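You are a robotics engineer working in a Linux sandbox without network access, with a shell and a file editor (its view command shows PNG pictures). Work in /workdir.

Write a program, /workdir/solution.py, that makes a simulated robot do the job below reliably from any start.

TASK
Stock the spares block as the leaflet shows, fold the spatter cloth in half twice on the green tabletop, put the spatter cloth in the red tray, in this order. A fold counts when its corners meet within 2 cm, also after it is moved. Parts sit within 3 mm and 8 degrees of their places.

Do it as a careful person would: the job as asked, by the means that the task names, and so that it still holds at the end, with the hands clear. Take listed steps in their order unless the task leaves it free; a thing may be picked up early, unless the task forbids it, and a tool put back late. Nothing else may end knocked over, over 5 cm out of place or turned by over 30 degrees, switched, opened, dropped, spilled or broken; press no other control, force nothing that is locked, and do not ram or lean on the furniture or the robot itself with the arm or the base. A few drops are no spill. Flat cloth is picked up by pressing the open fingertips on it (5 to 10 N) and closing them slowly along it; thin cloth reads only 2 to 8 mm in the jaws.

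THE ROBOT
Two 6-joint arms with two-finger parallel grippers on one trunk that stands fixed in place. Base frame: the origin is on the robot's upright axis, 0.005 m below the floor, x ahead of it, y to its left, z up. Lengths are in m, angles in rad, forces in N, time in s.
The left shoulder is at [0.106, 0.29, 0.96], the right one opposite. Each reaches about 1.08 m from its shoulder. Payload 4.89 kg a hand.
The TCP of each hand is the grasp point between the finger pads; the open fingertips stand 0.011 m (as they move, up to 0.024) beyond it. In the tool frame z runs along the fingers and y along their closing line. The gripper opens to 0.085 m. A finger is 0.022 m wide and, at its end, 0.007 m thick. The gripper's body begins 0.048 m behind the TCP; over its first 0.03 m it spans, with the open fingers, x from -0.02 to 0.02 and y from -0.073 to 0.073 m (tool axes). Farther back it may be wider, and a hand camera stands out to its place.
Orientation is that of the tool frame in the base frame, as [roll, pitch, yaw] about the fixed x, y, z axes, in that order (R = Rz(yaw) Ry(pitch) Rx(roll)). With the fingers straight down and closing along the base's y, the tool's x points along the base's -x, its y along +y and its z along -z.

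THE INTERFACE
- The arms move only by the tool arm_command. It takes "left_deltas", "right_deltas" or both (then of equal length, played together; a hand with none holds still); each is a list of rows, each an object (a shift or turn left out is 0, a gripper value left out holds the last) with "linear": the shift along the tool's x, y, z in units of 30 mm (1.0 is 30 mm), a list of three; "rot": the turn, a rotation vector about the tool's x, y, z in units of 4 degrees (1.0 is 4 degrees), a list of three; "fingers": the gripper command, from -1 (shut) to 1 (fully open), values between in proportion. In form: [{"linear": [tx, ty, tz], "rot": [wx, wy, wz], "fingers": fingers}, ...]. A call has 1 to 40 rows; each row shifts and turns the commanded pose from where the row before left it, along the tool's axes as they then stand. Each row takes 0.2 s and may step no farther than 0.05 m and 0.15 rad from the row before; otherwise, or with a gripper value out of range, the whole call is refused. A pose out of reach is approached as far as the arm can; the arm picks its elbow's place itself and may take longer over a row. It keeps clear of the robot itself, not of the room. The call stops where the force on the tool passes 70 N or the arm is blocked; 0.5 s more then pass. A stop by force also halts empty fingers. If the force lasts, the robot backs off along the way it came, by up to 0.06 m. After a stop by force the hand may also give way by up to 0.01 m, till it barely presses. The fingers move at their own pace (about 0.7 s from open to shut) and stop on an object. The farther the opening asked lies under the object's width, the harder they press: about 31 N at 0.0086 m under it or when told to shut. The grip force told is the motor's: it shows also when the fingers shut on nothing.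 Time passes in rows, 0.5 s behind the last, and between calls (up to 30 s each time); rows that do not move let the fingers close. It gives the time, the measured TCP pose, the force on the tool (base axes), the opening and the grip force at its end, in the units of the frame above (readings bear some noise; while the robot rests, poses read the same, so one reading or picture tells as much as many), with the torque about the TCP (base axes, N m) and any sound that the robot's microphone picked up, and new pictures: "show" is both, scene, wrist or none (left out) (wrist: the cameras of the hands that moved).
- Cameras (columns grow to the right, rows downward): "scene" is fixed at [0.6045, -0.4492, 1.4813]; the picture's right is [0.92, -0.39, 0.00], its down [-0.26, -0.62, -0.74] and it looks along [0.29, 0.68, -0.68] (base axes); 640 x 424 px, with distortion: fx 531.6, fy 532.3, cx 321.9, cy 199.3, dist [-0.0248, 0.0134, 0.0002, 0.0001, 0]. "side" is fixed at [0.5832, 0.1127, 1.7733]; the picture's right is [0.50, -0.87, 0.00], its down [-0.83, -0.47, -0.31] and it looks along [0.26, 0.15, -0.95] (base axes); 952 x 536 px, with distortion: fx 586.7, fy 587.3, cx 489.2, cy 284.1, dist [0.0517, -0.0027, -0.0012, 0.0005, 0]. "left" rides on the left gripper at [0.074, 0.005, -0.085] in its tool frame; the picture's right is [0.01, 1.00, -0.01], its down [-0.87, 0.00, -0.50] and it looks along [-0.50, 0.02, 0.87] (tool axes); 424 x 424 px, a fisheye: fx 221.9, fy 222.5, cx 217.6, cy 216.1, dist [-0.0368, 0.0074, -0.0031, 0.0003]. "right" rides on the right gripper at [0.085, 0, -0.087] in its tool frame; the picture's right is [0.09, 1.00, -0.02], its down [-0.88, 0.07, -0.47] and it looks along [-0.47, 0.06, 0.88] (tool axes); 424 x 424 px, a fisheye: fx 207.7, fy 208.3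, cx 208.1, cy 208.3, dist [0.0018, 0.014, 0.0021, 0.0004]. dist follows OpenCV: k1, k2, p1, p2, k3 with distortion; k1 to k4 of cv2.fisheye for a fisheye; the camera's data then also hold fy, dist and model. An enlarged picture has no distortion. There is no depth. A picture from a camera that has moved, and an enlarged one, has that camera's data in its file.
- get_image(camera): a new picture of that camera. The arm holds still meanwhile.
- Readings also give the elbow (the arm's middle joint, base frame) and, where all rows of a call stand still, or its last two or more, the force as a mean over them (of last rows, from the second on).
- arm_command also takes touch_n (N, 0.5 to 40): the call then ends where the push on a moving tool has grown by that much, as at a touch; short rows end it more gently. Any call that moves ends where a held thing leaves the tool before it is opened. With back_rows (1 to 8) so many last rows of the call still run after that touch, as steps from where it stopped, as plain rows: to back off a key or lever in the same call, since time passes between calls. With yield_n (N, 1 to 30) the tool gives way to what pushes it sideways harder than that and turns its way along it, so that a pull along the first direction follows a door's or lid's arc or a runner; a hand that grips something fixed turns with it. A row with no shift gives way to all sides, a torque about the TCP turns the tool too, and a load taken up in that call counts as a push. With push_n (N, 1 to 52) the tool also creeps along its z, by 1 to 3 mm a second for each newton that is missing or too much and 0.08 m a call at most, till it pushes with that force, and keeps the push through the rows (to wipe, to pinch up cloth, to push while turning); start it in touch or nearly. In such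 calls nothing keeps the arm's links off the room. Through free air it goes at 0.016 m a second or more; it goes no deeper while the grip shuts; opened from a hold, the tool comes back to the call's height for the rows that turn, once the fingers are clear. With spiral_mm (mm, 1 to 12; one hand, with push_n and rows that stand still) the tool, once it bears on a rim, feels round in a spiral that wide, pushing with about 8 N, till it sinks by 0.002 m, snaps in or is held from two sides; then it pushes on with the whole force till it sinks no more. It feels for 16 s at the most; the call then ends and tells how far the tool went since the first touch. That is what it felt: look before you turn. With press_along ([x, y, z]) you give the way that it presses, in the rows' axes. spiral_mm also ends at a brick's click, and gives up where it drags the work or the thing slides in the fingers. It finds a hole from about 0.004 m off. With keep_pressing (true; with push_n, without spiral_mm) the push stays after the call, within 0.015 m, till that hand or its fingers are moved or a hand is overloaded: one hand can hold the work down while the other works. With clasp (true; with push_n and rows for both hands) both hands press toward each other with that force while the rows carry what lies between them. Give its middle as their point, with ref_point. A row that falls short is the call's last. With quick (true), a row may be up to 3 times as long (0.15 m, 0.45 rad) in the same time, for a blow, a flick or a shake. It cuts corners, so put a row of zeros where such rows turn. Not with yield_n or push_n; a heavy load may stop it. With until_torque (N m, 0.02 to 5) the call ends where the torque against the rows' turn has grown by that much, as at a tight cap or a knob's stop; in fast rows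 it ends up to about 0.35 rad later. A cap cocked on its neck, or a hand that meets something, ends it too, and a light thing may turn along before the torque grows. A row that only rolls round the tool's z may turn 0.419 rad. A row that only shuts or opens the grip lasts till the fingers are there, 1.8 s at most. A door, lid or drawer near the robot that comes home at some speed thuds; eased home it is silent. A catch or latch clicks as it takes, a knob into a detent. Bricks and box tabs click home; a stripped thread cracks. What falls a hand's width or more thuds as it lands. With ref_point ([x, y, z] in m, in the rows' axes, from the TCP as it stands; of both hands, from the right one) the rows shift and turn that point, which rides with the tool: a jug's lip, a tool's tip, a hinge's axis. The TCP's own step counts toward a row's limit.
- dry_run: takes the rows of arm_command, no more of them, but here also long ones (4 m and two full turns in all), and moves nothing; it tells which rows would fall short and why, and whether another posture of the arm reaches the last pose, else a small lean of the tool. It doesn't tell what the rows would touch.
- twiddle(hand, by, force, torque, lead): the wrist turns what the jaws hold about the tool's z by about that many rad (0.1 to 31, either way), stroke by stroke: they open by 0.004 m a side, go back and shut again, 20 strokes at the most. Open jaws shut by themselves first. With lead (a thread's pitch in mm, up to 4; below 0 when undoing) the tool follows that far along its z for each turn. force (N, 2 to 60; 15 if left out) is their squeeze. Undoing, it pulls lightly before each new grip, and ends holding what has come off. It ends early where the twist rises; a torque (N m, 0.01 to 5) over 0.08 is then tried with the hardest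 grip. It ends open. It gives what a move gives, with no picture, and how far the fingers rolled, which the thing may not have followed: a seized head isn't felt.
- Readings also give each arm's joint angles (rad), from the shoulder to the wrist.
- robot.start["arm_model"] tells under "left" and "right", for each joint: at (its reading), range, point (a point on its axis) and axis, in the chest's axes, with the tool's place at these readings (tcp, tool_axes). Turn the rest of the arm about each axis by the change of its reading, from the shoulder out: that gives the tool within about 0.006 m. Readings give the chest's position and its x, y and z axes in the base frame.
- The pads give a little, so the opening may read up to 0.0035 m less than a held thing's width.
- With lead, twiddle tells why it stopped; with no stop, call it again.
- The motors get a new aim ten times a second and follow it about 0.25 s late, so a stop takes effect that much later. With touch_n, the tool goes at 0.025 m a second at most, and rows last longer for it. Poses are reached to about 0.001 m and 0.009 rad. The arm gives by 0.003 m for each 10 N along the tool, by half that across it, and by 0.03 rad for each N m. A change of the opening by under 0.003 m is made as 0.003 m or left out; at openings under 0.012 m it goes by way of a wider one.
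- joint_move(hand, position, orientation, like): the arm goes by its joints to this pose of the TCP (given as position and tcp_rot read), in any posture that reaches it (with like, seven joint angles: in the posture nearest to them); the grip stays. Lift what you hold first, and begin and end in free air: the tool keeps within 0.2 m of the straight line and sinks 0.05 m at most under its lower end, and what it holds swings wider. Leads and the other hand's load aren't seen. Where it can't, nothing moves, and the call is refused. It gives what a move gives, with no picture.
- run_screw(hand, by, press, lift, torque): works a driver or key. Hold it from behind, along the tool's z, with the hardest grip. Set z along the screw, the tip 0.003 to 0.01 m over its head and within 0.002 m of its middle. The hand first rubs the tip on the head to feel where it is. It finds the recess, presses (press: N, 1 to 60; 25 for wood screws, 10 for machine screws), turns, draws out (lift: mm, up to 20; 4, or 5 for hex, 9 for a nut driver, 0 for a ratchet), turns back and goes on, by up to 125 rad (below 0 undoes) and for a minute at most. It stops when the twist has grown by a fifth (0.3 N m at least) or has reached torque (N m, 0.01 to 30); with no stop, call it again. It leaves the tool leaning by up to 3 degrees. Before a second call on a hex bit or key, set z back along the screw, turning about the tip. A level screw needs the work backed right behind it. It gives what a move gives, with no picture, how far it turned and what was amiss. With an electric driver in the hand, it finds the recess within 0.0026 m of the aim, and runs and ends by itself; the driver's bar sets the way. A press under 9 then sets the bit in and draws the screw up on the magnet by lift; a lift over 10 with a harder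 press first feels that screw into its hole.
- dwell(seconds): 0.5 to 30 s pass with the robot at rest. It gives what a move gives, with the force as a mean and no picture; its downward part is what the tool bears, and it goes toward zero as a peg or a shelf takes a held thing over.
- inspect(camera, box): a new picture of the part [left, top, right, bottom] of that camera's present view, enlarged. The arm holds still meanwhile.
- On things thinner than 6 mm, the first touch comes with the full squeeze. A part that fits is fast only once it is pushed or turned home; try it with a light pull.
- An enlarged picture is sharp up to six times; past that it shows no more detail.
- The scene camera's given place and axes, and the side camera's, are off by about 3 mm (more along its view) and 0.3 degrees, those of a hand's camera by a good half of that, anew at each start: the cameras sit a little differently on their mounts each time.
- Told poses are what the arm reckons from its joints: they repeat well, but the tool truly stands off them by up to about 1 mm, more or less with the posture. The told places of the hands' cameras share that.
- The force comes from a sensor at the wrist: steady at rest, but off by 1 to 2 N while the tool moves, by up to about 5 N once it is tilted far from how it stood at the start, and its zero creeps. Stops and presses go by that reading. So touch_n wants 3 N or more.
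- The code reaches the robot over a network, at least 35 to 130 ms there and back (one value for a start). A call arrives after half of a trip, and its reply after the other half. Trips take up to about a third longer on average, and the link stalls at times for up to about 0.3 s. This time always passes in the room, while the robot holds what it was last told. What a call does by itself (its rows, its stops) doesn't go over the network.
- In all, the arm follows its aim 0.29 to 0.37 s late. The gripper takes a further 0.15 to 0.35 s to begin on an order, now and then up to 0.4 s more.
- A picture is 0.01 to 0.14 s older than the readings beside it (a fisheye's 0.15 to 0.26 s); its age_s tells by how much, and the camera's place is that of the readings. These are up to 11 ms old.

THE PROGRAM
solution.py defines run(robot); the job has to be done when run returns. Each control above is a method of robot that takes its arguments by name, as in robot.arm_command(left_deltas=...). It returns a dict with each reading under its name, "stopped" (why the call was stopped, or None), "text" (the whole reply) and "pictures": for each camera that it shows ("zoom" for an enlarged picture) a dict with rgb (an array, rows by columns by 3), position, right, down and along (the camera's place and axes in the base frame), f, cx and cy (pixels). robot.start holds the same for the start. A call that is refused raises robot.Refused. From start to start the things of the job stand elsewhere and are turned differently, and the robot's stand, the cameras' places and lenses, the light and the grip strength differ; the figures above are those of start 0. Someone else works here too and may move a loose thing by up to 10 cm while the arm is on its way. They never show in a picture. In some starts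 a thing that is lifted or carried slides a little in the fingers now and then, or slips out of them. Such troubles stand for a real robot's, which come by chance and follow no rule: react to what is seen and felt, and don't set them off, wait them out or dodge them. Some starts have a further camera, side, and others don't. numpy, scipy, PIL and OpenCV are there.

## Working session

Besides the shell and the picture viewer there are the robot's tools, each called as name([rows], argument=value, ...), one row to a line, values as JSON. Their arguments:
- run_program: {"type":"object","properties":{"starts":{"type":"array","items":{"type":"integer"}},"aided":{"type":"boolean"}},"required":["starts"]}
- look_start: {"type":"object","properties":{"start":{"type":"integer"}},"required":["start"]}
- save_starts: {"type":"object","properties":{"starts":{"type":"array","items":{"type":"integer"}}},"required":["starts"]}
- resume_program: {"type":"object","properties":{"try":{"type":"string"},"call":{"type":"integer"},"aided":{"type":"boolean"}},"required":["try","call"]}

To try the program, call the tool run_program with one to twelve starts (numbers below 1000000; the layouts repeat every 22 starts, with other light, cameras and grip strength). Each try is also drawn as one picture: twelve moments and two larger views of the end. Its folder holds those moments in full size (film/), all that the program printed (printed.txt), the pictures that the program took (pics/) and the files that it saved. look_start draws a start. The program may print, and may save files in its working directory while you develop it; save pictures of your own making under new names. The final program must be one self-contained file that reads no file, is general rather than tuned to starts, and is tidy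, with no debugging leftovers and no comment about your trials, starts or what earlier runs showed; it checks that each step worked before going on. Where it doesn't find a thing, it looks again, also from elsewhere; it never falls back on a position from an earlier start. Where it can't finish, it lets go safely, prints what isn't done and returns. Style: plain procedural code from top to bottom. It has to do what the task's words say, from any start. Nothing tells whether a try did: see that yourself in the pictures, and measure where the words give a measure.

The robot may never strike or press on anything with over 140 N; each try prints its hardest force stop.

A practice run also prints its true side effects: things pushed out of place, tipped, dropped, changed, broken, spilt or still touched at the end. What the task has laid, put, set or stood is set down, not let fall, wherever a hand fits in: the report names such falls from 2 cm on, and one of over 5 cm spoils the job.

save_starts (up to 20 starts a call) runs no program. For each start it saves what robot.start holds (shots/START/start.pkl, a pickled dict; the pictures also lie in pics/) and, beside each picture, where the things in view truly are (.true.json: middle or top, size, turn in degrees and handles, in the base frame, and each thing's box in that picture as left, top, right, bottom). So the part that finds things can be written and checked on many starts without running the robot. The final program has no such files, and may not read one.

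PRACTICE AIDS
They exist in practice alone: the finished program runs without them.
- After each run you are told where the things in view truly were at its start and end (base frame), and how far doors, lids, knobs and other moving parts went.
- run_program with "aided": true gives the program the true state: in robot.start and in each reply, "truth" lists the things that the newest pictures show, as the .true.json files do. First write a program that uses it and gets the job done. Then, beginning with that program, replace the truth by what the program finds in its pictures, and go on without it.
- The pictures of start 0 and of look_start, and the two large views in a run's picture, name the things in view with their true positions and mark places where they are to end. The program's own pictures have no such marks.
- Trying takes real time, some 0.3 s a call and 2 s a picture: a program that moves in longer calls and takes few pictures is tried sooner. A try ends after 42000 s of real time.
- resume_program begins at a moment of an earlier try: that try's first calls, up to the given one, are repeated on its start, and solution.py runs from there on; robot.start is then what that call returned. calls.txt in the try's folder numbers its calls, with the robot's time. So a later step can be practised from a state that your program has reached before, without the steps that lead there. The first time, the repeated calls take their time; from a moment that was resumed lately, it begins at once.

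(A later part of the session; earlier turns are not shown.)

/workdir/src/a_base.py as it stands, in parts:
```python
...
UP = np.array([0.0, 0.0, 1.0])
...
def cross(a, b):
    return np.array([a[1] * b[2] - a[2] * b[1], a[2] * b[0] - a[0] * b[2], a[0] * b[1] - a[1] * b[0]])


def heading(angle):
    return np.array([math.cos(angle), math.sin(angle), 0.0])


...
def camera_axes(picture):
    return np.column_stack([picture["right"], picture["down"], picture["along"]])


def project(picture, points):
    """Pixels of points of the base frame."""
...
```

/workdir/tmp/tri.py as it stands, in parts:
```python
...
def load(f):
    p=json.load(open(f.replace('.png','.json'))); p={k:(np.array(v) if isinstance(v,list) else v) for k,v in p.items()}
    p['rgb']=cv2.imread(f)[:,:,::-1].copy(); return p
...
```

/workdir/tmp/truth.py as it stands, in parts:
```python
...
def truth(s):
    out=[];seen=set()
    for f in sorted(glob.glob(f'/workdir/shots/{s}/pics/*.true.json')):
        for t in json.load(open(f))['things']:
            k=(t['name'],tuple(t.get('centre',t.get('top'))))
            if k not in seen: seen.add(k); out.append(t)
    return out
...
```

View /workdir/tmp/m.png

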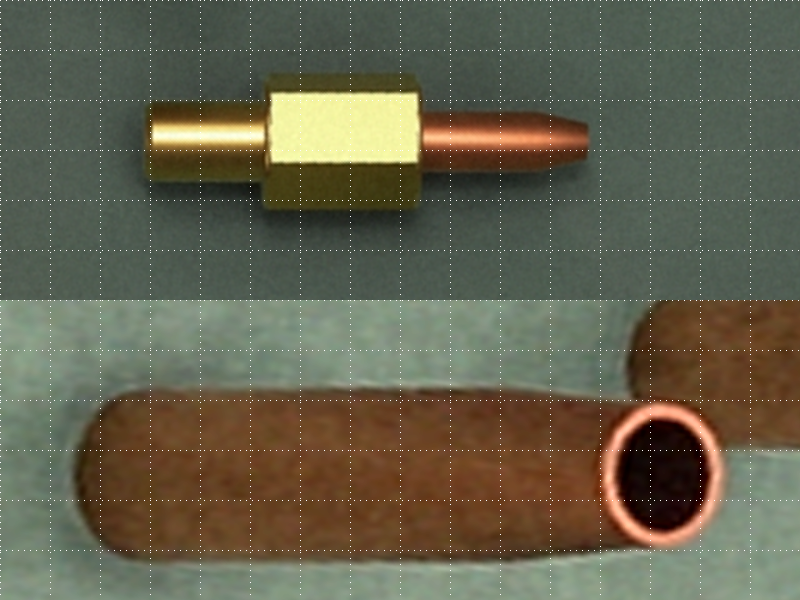

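```bash
cd /workdir && ls && cat src/a_base.py
```

```text
last
pics
runs
shots
solution.py
src
start0
tmp
import math

import cv2
import numpy as np
from scipy import ndimage
from scipy.optimize import least_squares
from scipy.spatial.transform import Rotation

UP = np.array([0.0, 0.0, 1.0])
HANDS = ("left", "right")
FULL_OPENING = 0.085

# What the program knows at the moment: the robot, its last readings and what it has seen.
S = {}


# ---------------------------------------------------------------- geometry

def unit(v):
    v = np.asarray(v, float)
    return v / max(np.linalg.norm(v), 1e-12)


def cross(a, b):
    return np.array([a[1] * b[2] - a[2] * b[1], a[2] * b[0] - a[0] * b[2], a[0] * b[1] - a[1] * b[0]])


def heading(angle):
    return np.array([math.cos(angle), math.sin(angle), 0.0])


def at_height(point, z):
    return np.array([point[0], point[1], z])


def turn(axis, angle):
    return Rotation.from_rotvec(unit(axis) * angle).as_matrix()


def tool_frame(along, closing):
    """Orientation with the fingers along one direction and closing along another."""
    z = unit(along)
    y = unit(closing - z * (closing @ z))
    return np.column_stack([cross(y, z), y, z])


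# ---------------------------------------------------------------- the arms

def read_arm(start, hand):
    """Link lengths of an arm, from the model that the robot gives."""
    model = start["arm_model"][hand]
    point, axis = np.array(model["point"]), np.array(model["axis"])
    side = axis[1]
    flat = point - np.outer(point @ side, side)
    tcp = np.array(model["tcp"])
    return {"shoulder": np.array(start["chest position"]) + point[0],
            "upper": np.linalg.norm(flat[3] - flat[1]),
            "fore": np.linalg.norm(flat[4] - flat[3]),
            "offset": (point[5] - point[0]) @ side,
            "wrist": abs((point[6] - point[5]) @ axis[5]),
            "tool": abs((tcp - point[5]) @ axis[6]),
            "roll": model["range"][6][1]}


def wrist_axes(hand, p, z):
    """The wrist's middle, the normal of the arm's plane and the axis of the fifth joint."""
    arm = S["arm"][hand]
    middle = p - arm["tool"] * z
    d = middle - arm["shoulder"]
    azimuth = math.atan2(d[1], d[0]) - math.asin(arm["offset"] / max(math.hypot(d[0], d[1]), 0.15))
    side = heading(azimuth + math.pi / 2)
    return middle, side, unit(cross(z, side))


def posture(hand, p, R):
    """How much reach is to spare at a pose, the last joint's angle and the places of the wrist joints."""
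    arm = S["arm"][hand]
    middle, side, fifth = wrist_axes(hand, p, R[:, 2])
    second = middle - arm["wrist"] * fifth
    first = second - arm["offset"] * side
    spare = arm["upper"] + arm["fore"] - np.linalg.norm(first - arm["shoulder"])
    roll = math.atan2(fifth @ R[:, 1], -fifth @ R[:, 0])
    return spare, roll, (middle, second, first)


def rolled(hand, p, z, roll):
    """The orientation with the fingers along z and the last joint at the given angle."""
    fifth = wrist_axes(hand, p, z)[2]
    x = -fifth * math.cos(roll) - cross(z, fifth) * math.sin(roll)
    return np.column_stack([x, cross(z, x), z])


def reaches(hand, p, R, margin=0.012):
    spare, roll, _ = posture(hand, p, R)
    return margin < spare < 0.58 and abs(roll) < S["arm"][hand]["roll"] - 0.08


def note(reply):
    """Keep the readings of a reply."""
    for hand in HANDS:
        if hand + "_position" in reply:
            S["pose"][hand] = (np.array(reply[hand + "_position"], float),
                               Rotation.from_euler("xyz", reply[hand + "_tcp_rot"]).as_matrix())
            S["width"][hand] = reply[hand + "_width"]
            S["force"][hand] = np.array(reply[hand + "_ft_force"], float)
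    return reply


def between(hand, a, b, count):
    """Poses from a to b; the last joint turns the way that stays inside its range."""
    (p0, R0), (p1, R1) = a, b
    r0, r1 = posture(hand, p0, R0)[1], posture(hand, p1, R1)[1]
    poses = []
    for t in np.arange(1, count + 1) / count:
        p = p0 + t * (p1 - p0)
        poses.append((p, rolled(hand, p, unit((1 - t) * R0[:, 2] + t * R1[:, 2]), r0 + t * (r1 - r0))))
    return poses


def angle_between(R0, R1):
    return math.acos(np.clip((np.trace(R0.T @ R1) - 1) / 2, -1, 1))


def rows_needed(hand, a, b, step, swing):
    poses = [a] + between(hand, a, b, 8)
    fastest = max(angle_between(u[1], v[1]) for u, v in zip(poses, poses[1:]))
    return max(1, math.ceil(np.linalg.norm(b[0] - a[0]) / step), math.ceil(8 * fastest / swing))


def rows_through(pose, poses, openings):
    rows = []
    for (p0, R0), (p1, R1) in zip([pose] + poses, poses):
        rows.append({"linear": (R0.T @ (p1 - p0) / 0.03).tolist(),
                     "rot": (Rotation.from_matrix(R0.T @ R1).as_rotvec() / math.radians(4)).tolist()})
    for row, opening in zip(rows, openings):
        row["fingers"] = float(np.clip(2 * opening / FULL_OPENING - 1, -1, 1))
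    return rows


def send(paths, openings=(), **options):
    """One call through the poses of each hand. The robot's aim is tracked, or read where it has strayed."""
    deltas = {hand + "_deltas": rows_through(S["aim"][hand], poses, openings) for hand, poses in paths.items()}
    reply = note(S["robot"].arm_command(**deltas, **options))
    for hand, poses in paths.items():
        (p, R), (q, Q) = poses[-1], S["pose"][hand]
        if reply["stopped"] or np.linalg.norm(p - q) > 0.0015:
            p = q
        S["aim"][hand] = (p, Q if angle_between(R, Q) > 0.015 else R)
    return reply


def move_together(routes, step=0.04, swing=0.13, opening=None, **options):
    """Lead each hand through its waypoints, in step with the other; gives the last reply."""
    legs = {hand: list(zip([S["aim"][hand]] + route, route)) for hand, route in routes.items()}
    paths = {hand: [] for hand in routes}
    for ends in zip(*legs.values()):
        count = max(rows_needed(hand, a, b, step, swing) for hand, (a, b) in zip(legs, ends))
        for hand, (a, b) in zip(legs, ends):
            paths[hand] += between(hand, a, b, count)
    for first in range(0, max(len(poses) for poses in paths.values()), 40):
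        reply = send({hand: poses[first:first + 40] for hand, poses in paths.items()},
                     [] if opening is None else [opening], **options)
        if reply["stopped"]:
            break
    return reply


def move(hand, route, **options):
    return move_together({hand: route}, **options)


def set_fingers(hand, opening):
    send({hand: [S["aim"][hand]]}, [opening])
    return S["width"][hand]


def begin(robot):
    S.clear()
    S.update(robot=robot, pose={}, width={}, force={}, arm={hand: read_arm(robot.start, hand) for hand in HANDS})
    note(robot.start)
    S["aim"] = dict(S["pose"])
    S["cameras"] = {name: (picture, S["pose"].get(name)) for name, picture in robot.start["pictures"].items()}


# ---------------------------------------------------------------- the cameras

def camera_axes(picture):
    return np.column_stack([picture["right"], picture["down"], picture["along"]])


def project(picture, points):
    """Pixels of points of the base frame."""
    c = (np.asarray(points, float) - picture["position"]) @ camera_axes(picture)
    depth = np.maximum(c[..., 2], 1e-3)
    x, y = c[..., 0] / depth, c[..., 1] / depth
    k = picture.get("dist")
    if picture.get("model") == "fisheye":
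        r = np.maximum(np.hypot(x, y), 1e-9)
        a = np.arctan(r)
        gain = a * (1 + k[0] * a ** 2 + k[1] * a ** 4 + k[2] * a ** 6 + k[3] * a ** 8) / r
        x, y = x * gain, y * gain
    elif k is not None:
        rr = np.minimum(x * x + y * y, 2.0)
        gain = 1 + k[0] * rr + k[1] * rr ** 2 + k[4] * rr ** 3
        x, y = (x * gain + 2 * k[2] * x * y + k[3] * (rr + 2 * x * x),
                y * gain + k[2] * (rr + 2 * y * y) + 2 * k[3] * x * y)
    return np.stack([picture["f"] * x + picture["cx"], picture.get("fy", picture["f"]) * y + picture["cy"]], -1)


def zoom(camera, point, radius):
    """An enlarged picture of what lies within the radius of a point."""
    view = present_view(camera)
    ray = unit(point - view["position"])
    a = unit(cross(ray, view["down"]))
    b = cross(ray, a)
    pixels = project(view, [point + radius * d for d in (a, -a, b, -b)])
    height, width = view["rgb"].shape[:2]
    low = np.clip(pixels.min(0), 0, [width - 20, height - 20])
    high = np.clip(pixels.max(0), low + 20, [width, height])
    box = [int(round(v)) for v in (*low, *high)]
    return S["robot"].inspect(camera=camera, box=box)["pictures"]["zoom"]


def present_view(camera):
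    """The data of a camera as it stands now."""
    if camera not in S["cameras"]:
        picture = S["robot"].get_image(camera=camera)["pictures"][camera]
        S["cameras"][camera] = (picture, S["pose"].get(camera))
    picture, pose = S["cameras"][camera]
    if pose is None:
        return picture
    p, R = S["pose"][camera]
    change = R @ pose[1].T
    return dict(picture, position=p + change @ (picture["position"] - pose[0]),
                **{key: change @ picture[key] for key in ("right", "down", "along")})
```

```bash
cd /workdir && cat src/dev.py && cat src/x10.py && cat tmp/tri.py tmp/truth.py tmp/mont.py && ls runs src tmp
```

```text
np.set_printoptions(precision=4, suppress=True, linewidth=200)
_log = []
def P(*a):
    if not _log: _log.append(open("log.txt", "w"))
    print(*a, file=_log[0], flush=True)
def things(r, name):
    T = r.get("truth", [])
    T = T["things"] if isinstance(T, dict) else T
    return [t for t in T if t["name"] == name]
def corners_true(cam="scene", radius=0.22, tag="", dz=0.04):
    c = S["cc"]
    view = present_view(cam)
    px = project(view, [c + [0, 0, dz] + radius * d for d in (view["right"], -view["right"], view["down"] * .7, -view["down"] * .7)])
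    h, w = view["rgb"].shape[:2]
    lo = np.clip(px.min(0), 0, [w - 20, h - 20]); hi = np.clip(px.max(0), lo + 20, [w, h])
    r = S["robot"].inspect(camera=cam, box=[int(v) for v in (*lo, *hi)])
    t = things(r, "spatter cloth")[0]
    P(tag, str(t["own_corners"]).replace("0.", "."), t["top_z"], t["lies_open"], "| outline", str([c[:2] for c in t["corners"]]).replace("0.", ".")); S["outline"] = np.array(t["corners"])
    return np.array(t["own_corners"])
def tipz(opening):
    return float(np.interp(opening, [0, 0.015, 0.03, 0.045, 0.06, 0.085], [0.0241, 0.0241, 0.0235, 0.0217, 0.019, 0.011]))
def lean(direction, angle):
    return unit(at_height(direction, 0)) * math.sin(angle) - UP * math.cos(angle)
def tip_pose(point, R, opening=0.0):
    """TCP pose whose fingertips' middle is over the point, lowest edge at its height"""
    low = 0.011 * abs(R[2, 0]) + (opening / 2 + 0.007) * abs(R[2, 1])
    return point - R[:, 2] * tipz(opening) + UP * low, R
def xpinch(h, point, R, opening=0.044, force=7, shift=np.zeros(3)):
    p = tip_pose(point, R, opening)[0]
    r = move(h, [(p + UP * 0.1, R), (p + UP * 0.016, R)], opening=opening)
    if r["stopped"]: P(r["stopped"])
    r = move(h, [(p - UP * 0.006, R)], step=0.003, touch_n=4)
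    t = (S["pose"][h][0] - p)[2]
    ops = [opening] * 3 + list(np.arange(opening - 0.004, 0.0119, -0.004)) + [0] * 5
    q = S["aim"][h][0]
    r = send({h: [(q + shift * (1 - o / opening), R) for o in [opening] + ops[:-1]]}, ops, push_n=force, press_along=(R.T @ -UP).tolist())
    P("pinched", round(t, 4), S["pose"][h][0] - p, S["force"][h], S["width"][h], r["stopped"], r["time_s"])
    return S["pose"][h][0]
def run(robot):
    begin(robot)
    zt = 0.733
    n = heading(math.radians(-1)); front = n @ [0.922, -0.259, 0] - 0.345
    e = cross(UP, n)
    S["cc"] = np.array([0.68, 0.1, zt])
    corners_true(tag="start")
    O = S["outline"]; O[:, 2] = zt
    b = O[np.argsort(O[:, 0])][:2].mean(0)
    b += n * (front - n @ b)
    h = "left"
    D = tool_frame(-UP, np.array([0, 1.0, 0]))
    move("right", [(np.array([0.35, -0.5, 1.0]), D)])
    def pose(x, z, tilt):
        R = tool_frame(lean(n, tilt), -lean(n, tilt + math.pi / 2))
        return b + n * x + UP * z - R[:, 2] * 0.024, R
    def go(pts, tag, **k):
        r = move(h, [pose(*p) for p in pts], **k)
        P(r["stopped"], S["width"][h], S["force"][h], r[h + "_joint angles"])
        return corners_true(tag=tag, dz=pts[-1][1] / 2, radius=0.2)
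    go([(-0.06, 0.06, 1.1), (-0.04, 0.015, 1.1), (-0.004, 0.002, 1.1)], "at", opening=0.06, show="wrist")
    P(set_fingers(h, 0))
    go([(0.0, 0.04, 1.1), (0.08, 0.16, 0.5), (0.08, 0.28, 0.1), (0.02, 0.28, 0.0)], "hang", step=0.02, show="wrist")
    go([(0.02, 0.26, -0.2), (0.06, 0.22, -0.2), (0.1, 0.185, -0.1)], "touch", step=0.012)
    C1 = go([(0.18, 0.115, 0.1)], "half", step=0.012, show="wrist")
    O = S["outline"]; O = O[np.argsort(O[:, 0])][:2]
    b = at_height(O.mean(0), zt)
    go([(0.09, 0.10, 0.4), (0.05, 0.07, 0.7), (0.028, 0.035, 0.85), (0.022, 0.013, 0.9)], "down", step=0.012, show="wrist")
    p, R = S["aim"][h]
    up = lean(n, 0.9 + math.pi / 2)
    send({h: [(p + up * o, R) for o in (0.002, 0.005, 0.008, 0.008)]}, [0.018])
    move(h, [(p + up * 0.008 - n * 0.04, R), (p - n * 0.06 + UP * 0.1, R)], step=0.01)
    move(h, [pose(0.07, 0.2, 0)], show="wrist")
    C2 = corners_true(tag="end", radius=0.15, dz=0)
import sys; sys.path.insert(0,'/workdir/src')
from a_base import *
import json
def load(f):
    p=json.load(open(f.replace('.png','.json'))); p={k:(np.array(v) if isinstance(v,list) else v) for k,v in p.items()}
    p['rgb']=cv2.imread(f)[:,:,::-1].copy(); return p
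def ortho(p,c,u,v,w,h,res):
    a,b=np.meshgrid((np.arange(w)-(w-1)/2)*res,(np.arange(h)-(h-1)/2)*res)
    px=project(p,c+a[...,None]*u+b[...,None]*v).astype(np.float32)
    return cv2.remap(p['rgb'],px[...,0],px[...,1],cv2.INTER_CUBIC)
if __name__=='__main__':
    np.set_printoptions(precision=4,suppress=True)
    d='/workdir/runs/005_start0/pics/'
    obs={'008':[(131,268),(196,266),(261,265),(325,263),(133,342),(198,341),(262,339),(327,338),(92,238),(361,231),(341,353),(122,359)],
     '011':[(256,173),(259,262),(262,332),(265,387),(174,163),(190,266),(202,343),(211,402),(285,115),(284,408),(199,415),(146,130)],
     '014':[(204,388),(203,332),(201,263),(199,172),(258,401),(263,341),(270,263),(279,159),(186,411),(166,114),(307,126),(273,414)]}
    P={k:load(d+k+'_zoom.png') for k in obs}
    c=np.array([0.782,0.428,0.745]); u=heading(math.radians(-89)); v=cross(UP,u)
    for i in range(12):
        r=least_squares(lambda x:np.concatenate([project(P[k],x)-obs[k][i] for k in obs]),c)
        q=r.x-c; print(i,np.array([q@u,q@v,q[2]])*1000,np.abs(r.fun).max().round(1))
    p=load('/workdir/runs/004_start0/pics/006_zoom.png')
    u=heading(math.radians(72-90)); im=ortho(p,np.array([0.712,0.316,0.751]),u,cross(u,UP),800,300,0.0001)
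    p=load('/workdir/runs/004_start0/pics/007_zoom.png'); c=np.array([0.701,0.361,0.77]); u=unit(cross(c-p['position'],UP))
    im=np.vstack([im,np.clip(ortho(p,c,UP,u,800,300,0.0001)*1.8,0,255).astype(np.uint8)]).copy()
    for x in range(0,800,50): im[::6,x]=255
    for y in range(0,600,50): im[y,::6]=255
    cv2.imwrite('/workdir/tmp/m.png',im[:,:,::-1])
import json,glob,pickle,os
def truth(s):
    out=[];seen=set()
    for f in sorted(glob.glob(f'/workdir/shots/{s}/pics/*.true.json')):
        for t in json.load(open(f))['things']:
            k=(t['name'],tuple(t.get('centre',t.get('top'))))
            if k not in seen: seen.add(k); out.append(t)
    return out
def start(s): return pickle.load(open(f'/workdir/shots/{s}/start.pkl','rb'))
import cv2, numpy as np, sys
def mont(files,out,cols,scale=1.0):
    ims=[cv2.imread(f) for f in files]
    h=max(i.shape[0] for i in ims); w=max(i.shape[1] for i in ims)
    rows=(len(ims)+cols-1)//cols
    M=np.zeros((rows*h,cols*w,3),np.uint8)
    for k,i in enumerate(ims):
        i=i.copy()
        cv2.putText(i,files[k][-28:],(5,14),0,0.45,(0,255,255),1)
        M[(k//cols)*h:(k//cols)*h+i.shape[0],(k%cols)*w:(k%cols)*w+i.shape[1]]=i
    if scale!=1: M=cv2.resize(M,None,fx=scale,fy=scale,interpolation=cv2.INTER_AREA)
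    cv2.imwrite(out,M)
if __name__=='__main__':
    mont(sys.argv[4:],sys.argv[1],int(sys.argv[2]),float(sys.argv[3]))
runs:
003_start0
004_start0
005_start0
006_start16
007_start0
007_start22
007_start44
008_start0
009_start0
010_start16
010_start38
011_start0
011_start22
011_start44
012_start16
012_start38
013_start16
014_start16
015_start16
016_start16
017_start16

src:
a_base.py
dev.py
x1.py
x10.py
x2.py
x3.py
x4.py
x5.py
x6.py
x7.py
x8.py
x9.py

tmp:
m.png
m2.png
mont.py
tri.py
truth.py
```

View /workdir/start0/pics/000_scene.png

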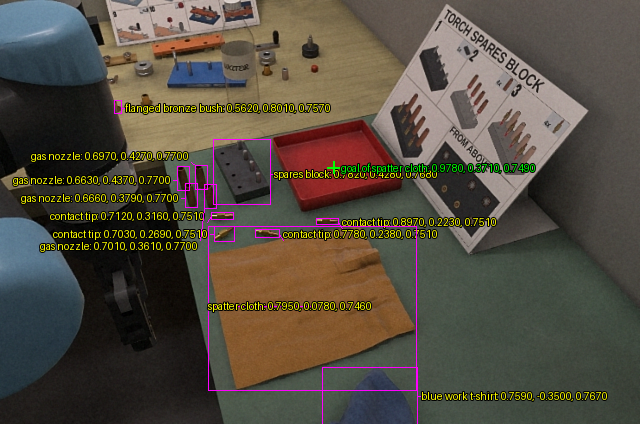

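```bash
cd /workdir && ls runs/005_start0/pics | head -60 && python3 tmp/mont.py tmp/m.png 2 1.3 runs/005_start0/pics/008_zoom.png runs/005_start0/pics/011_zoom.png runs/005_start0/pics/014_zoom.png runs/005_start0/pics/017_zoom.png && cat runs/005_start0/pics/008_zoom.json && python3 -c "
import sys; sys.path.insert(0,'tmp')
from truth import *
for t in truth(0): print(t)
"
```

```text
000_left.json
000_left.png
000_right.json
000_right.png
000_scene.json
000_scene.png
000_side.json
000_side.png
001_left.json
001_left.png
002_zoom.json
002_zoom.png
003_zoom.json
003_zoom.png
006_zoom.json
006_zoom.png
008_zoom.json
008_zoom.png
011_zoom.json
011_zoom.png
014_zoom.json
014_zoom.png
017_zoom.json
017_zoom.png
{"position": [0.7784, 0.4348, 0.9633], "right": [-0.008, 0.9999, 0.0107], "down": [0.8694, 0.0016, 0.494], "along": [0.4939, 0.0133, -0.8694], "f": 253.8, "cx": 238.5, "cy": 435.3, "age_s": 0.225}{'name': 'spares block', 'centre': [0.782, 0.428, 0.768], 'size': [0.165, 0.073, 0.046], 'yaw': -89.0, 'tilt': 0, 'foot_top_z': [0.745, 0.791], 'box': [161, 254, 245, 293]}
{'name': 'gas nozzle', 'centre': [0.697, 0.427, 0.77], 'size': [0.018, 0.018, 0.051], 'yaw': 29.0, 'tilt': 0, 'foot_top_z': [0.745, 0.796], 'box': [196, 233, 206, 257]}
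{'name': 'contact tip', 'centre': [0.712, 0.316, 0.751], 'size': [0.014, 0.012, 0.044], 'yaw': 72.0, 'tilt': 90, 'foot_top_z': [0.745, 0.757], 'box': [142, 234, 150, 252]}
{'name': 'gas nozzle', 'centre': [0.663, 0.437, 0.77], 'size': [0.018, 0.018, 0.051], 'yaw': 27.0, 'tilt': 0, 'foot_top_z': [0.745, 0.796], 'box': [201, 216, 212, 241]}
{'name': 'contact tip', 'centre': [0.703, 0.269, 0.751], 'size': [0.014, 0.012, 0.044], 'yaw': 111.0, 'tilt': 90, 'foot_top_z': [0.745, 0.757], 'box': [115, 229, 125, 237]}
{'name': 'gas nozzle', 'centre': [0.666, 0.379, 0.77], 'size': [0.018, 0.018, 0.051], 'yaw': 136.0, 'tilt': 0, 'foot_top_z': [0.745, 0.796], 'box': [166, 217, 180, 242]}
{'name': 'contact tip', 'centre': [0.897, 0.223, 0.751], 'size': [0.014, 0.012, 0.044], 'yaw': 66.0, 'tilt': 90, 'foot_top_z': [0.745, 0.757]}
{'name': 'gas nozzle', 'centre': [0.701, 0.361, 0.77], 'size': [0.018, 0.018, 0.051], 'yaw': 2.0, 'tilt': 0, 'foot_top_z': [0.745, 0.796], 'box': [158, 234, 172, 258]}
{'name': 'contact tip', 'centre': [0.778, 0.238, 0.751], 'size': [0.014, 0.012, 0.044], 'yaw': 54.0, 'tilt': 90, 'foot_top_z': [0.745, 0.757]}
{'name': 'spatter cloth', 'centre': [0.795, 0.078, 0.746], 'corners': [[0.929, -0.058, 0.746], [0.948, 0.186, 0.746], [0.662, 0.23, 0.746], [0.636, -0.047, 0.747]], 'top_z': 0.771, 'own_corners': [[0.662, 0.23, 0.746], [0.636, -0.047, 0.747], [0.929, -0.058, 0.746], [0.948, 0.186, 0.746]], 'lies_open': 0.96, 'box': [16, 209, 111, 301]}
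{'name': 'green tabletop', 'top': [0.943, -0.328, 0.745], 'size': [1.724, 0.69], 'yaw': -93.0}
{'name': 'red tray', 'top': [0.978, 0.371, 0.749], 'size': [0.212, 0.212], 'yaw': -94.0}
{'name': 'black paint tin', 'centre': [0.504, 0.686, 0.805], 'size': [0.106, 0.106, 0.121], 'yaw': 22.0, 'tilt': 0, 'foot_top_z': [0.745, 0.866], 'box': [318, 105, 418, 201]}
{'name': 'blue work t-shirt', 'centre': [0.759, -0.35, 0.767], 'corners': [[0.726, -0.6, 0.764], [0.791, -0.587, 0.766], [0.836, -0.105, 0.775], [0.691, -0.17, 0.747]], 'top_z': 0.824, 'own_corners': [[0.843, -0.156, 0.746], [0.759, -0.292, 0.746], [0.872, -0.389, 0.757], [0.841, -0.227, 0.761]], 'lies_open': 0.23, 'neck': [0.765, -0.512, 0.786], 'box': [-24, 217, 30, 280]}
{'name': 'jig star knob', 'centre': [0.448, 0.794, 0.756], 'size': [0.032, 0.03, 0.023], 'yaw': 154.0, 'tilt': 0, 'foot_top_z': [0.745, 0.768], 'box': [388, 115, 405, 130]}
{'name': 'flanged bronze bush', 'centre': [0.562, 0.801, 0.757], 'size': [0.03, 0.028, 0.025], 'yaw': 23.0, 'tilt': 0, 'foot_top_z': [0.745, 0.77]}
```

View /workdir/tmp/m.png

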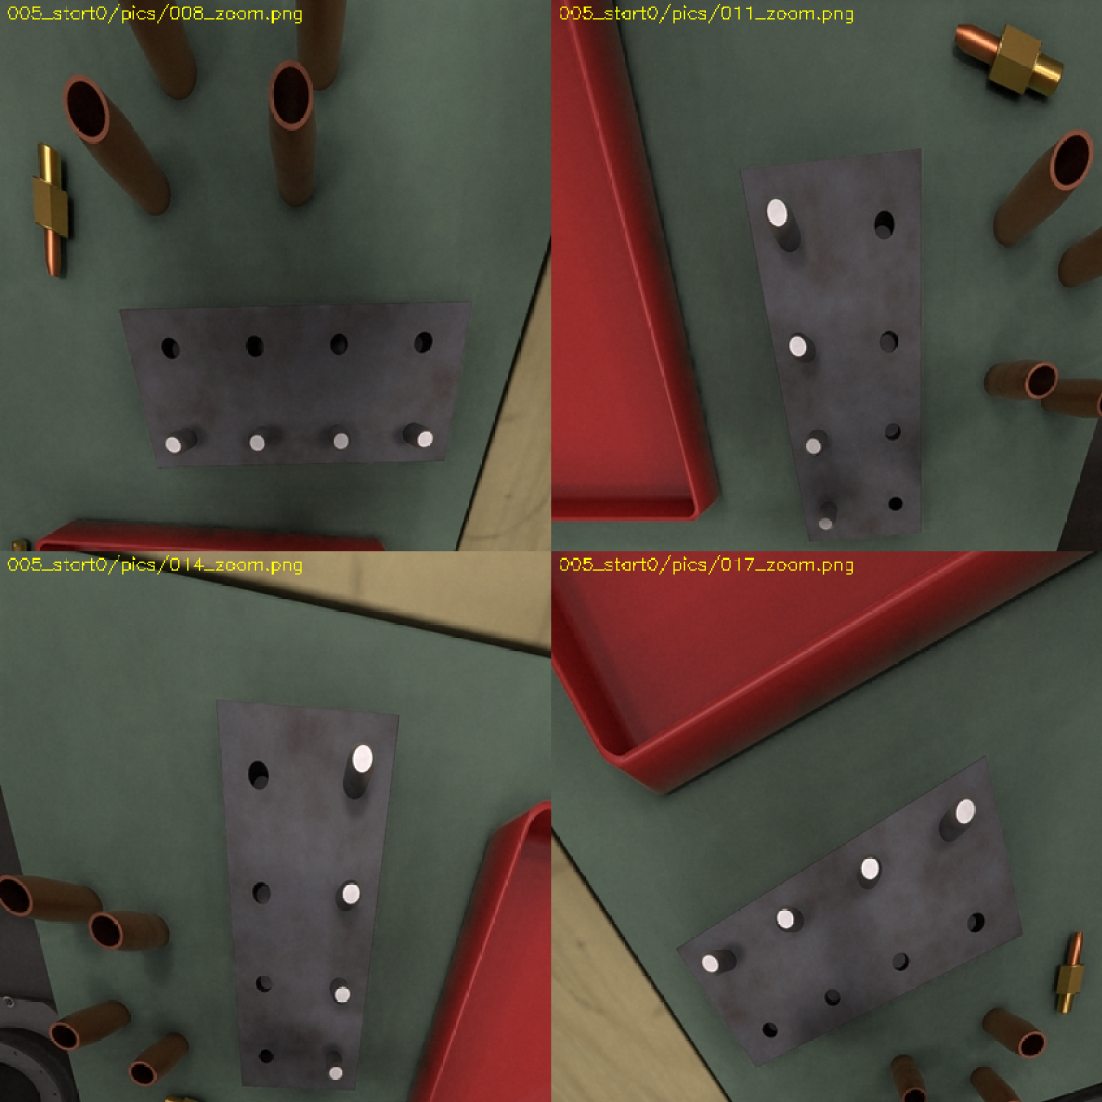

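```bash
cd /workdir && python3 tmp/tri.py; for k in 008 011 014 017; do cat runs/005_start0/pics/${k}_zoom.json; echo; done; cat runs/005_start0/pics/000_left.json; cat runs/005_start0/calls.txt
```

```text
0 [ 64.9075 -20.0804   7.8972] 6.1
1 [ 21.7813 -20.5746   2.3722] 5.9
2 [-22.5987 -20.4514   5.8662] 6.4
3 [-70.7092 -22.3365  -8.0537] 5.3
4 [64.7853 24.0442 31.0567] 7.0
5 [20.2368 23.5579 35.0315] 7.4
6 [-22.9967  23.8528  31.5753] 6.5
7 [-70.5448  25.1924  20.1771] 5.5
8 [ 90.8539 -38.5295  -2.2435] 6.5
9 [-91.8513 -40.0097  -3.8555] 4.7
10 [-99.4916  44.9822 -20.59  ] 5.0
11 [92.7175 44.0107 -9.2395] 6.2
{"position": [0.7784, 0.4348, 0.9633], "right": [-0.008, 0.9999, 0.0107], "down": [0.8694, 0.0016, 0.494], "along": [0.4939, 0.0133, -0.8694], "f": 253.8, "cx": 238.5, "cy": 435.3, "age_s": 0.225}
{"position": [0.7753, 0.4239, 0.964], "right": [-0.9983, 0.0559, 0.0151], "down": [0.0559, 0.8635, 0.5013], "along": [0.015, 0.5013, -0.8651], "f": 253.5, "cx": 241.3, "cy": 436.5, "age_s": 0.213}
{"position": [0.7881, 0.432, 0.9642], "right": [0.9968, 0.0784, 0.0169], "down": [0.0595, -0.864, 0.4999], "along": [0.0538, -0.4973, -0.866], "f": 254.1, "cx": 242.5, "cy": 437.5, "age_s": 0.215}
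{"position": [0.7828, 0.4223, 0.9642], "right": [-0.4109, -0.9116, 0.0142], "down": [-0.788, 0.3629, 0.4973], "along": [-0.4585, 0.1932, -0.8675], "f": 255.6, "cx": 237.2, "cy": 436.6, "age_s": 0.22}
{"position": [0.461, 0.4513, 1.087], "right": [-0.0134, 0.9998, 0.0152], "down": [0.8672, 0.004, 0.4979], "along": [0.4977, 0.0198, -0.8671], "f": 221.9, "cx": 217.6, "cy": 216.1, "fy": 222.5, "dist": [-0.0368, 0.0074, -0.0031, 0.0003], "model": "fisheye", "age_s": 0.245}1 3.2 s arm_command
2 3.3 s inspect
3 3.4 s inspect
4 8.0 s arm_command
5 8.1 s inspect
6 11.4 s arm_command
7 11.5 s inspect
8 14.4 s arm_command
9 14.5 s inspect
10 19.6 s arm_command
11 19.6 s inspect
12 26.8 s arm_command
13 26.9 s inspect
14 31.4 s arm_command
15 32.5 s arm_command
16 35.2 s arm_command
17 36.3 s dwell
18 37.8 s arm_command
19 40.5 s arm_command
20 42.0 s arm_command
21 45.1 s arm_command
22 46.4 s arm_command
23 47.3 s arm_command
24 48.2 s arm_command
25 48.3 s dry_run
```

```bash
cd /workdir && cat > tmp/tri2.py <<'E'
from tri import *
np.set_printoptions(precision=2,suppress=True)
d='/workdir/runs/005_start0/pics/'
obs={'008':[(131,268),(196,266),(261,265),(325,263),(133,342),(198,341),(262,339),(327,338),(92,238),(361,231),(341,353),(122,359)],
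 '011':[(256,173),(259,262),(262,332),(265,387),(174,163),(190,266),(202,343),(211,402),(285,115),(284,408),(199,415),(146,130)],
 '014':[(204,388),(203,332),(201,263),(199,172),(258,401),(263,341),(270,263),(279,159),(186,411),(166,114),(307,126),(273,414)]}
P={k:load(d+k+'_zoom.png') for k in obs}
c=np.array([0.782,0.428,0.745]); u=heading(math.radians(-89)); v=cross(UP,u)
def res(x):
    X=x[6:].reshape(-1,3); out=[]
    for k in obs:
        p=dict(P[k]); A=camera_axes(p); p['position']=p['position']+A@x[:3]; A=A@Rotation.from_rotvec(x[3:6]).as_matrix()
        p['right'],p['down'],p['along']=A.T
        out.append((project(p,X)-obs[k]).ravel())
    return np.concatenate(out+[x[:3]/0.003*.5,x[3:6]/0.004*.5])
r=least_squares(res,np.r_[np.zeros(6),np.tile(c,12)],x_scale=0.001)
print(r.x[:3]*1000,np.degrees(r.x[3:6]),np.abs(r.fun).max(),r.fun.std())
for q in r.x[6:].reshape(-1,3)-c: print(np.array([q@u,q@v,q[2]])*1000)
E
cd tmp && python3 tri2.py
```

```text
[-3.35 -1.97 -1.56] [0.02 0.17 0.09] 1.1837118994058073 0.28646345264471834
[ 59.87 -18.98  31.08]
[ 21.03 -20.17  21.63]
[-19.73 -19.63  32.5 ]
[-61.38 -20.88  25.52]
[60.19 21.04 51.33]
[19.57 20.37 53.54]
[-20.48  20.15  51.61]
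[-61.75  20.21  48.83]
[ 80.31 -34.25  29.35]
[-82.42 -37.27  22.62]
[-87.48  37.56  12.45]
[84.44 38.65 17.53]
```

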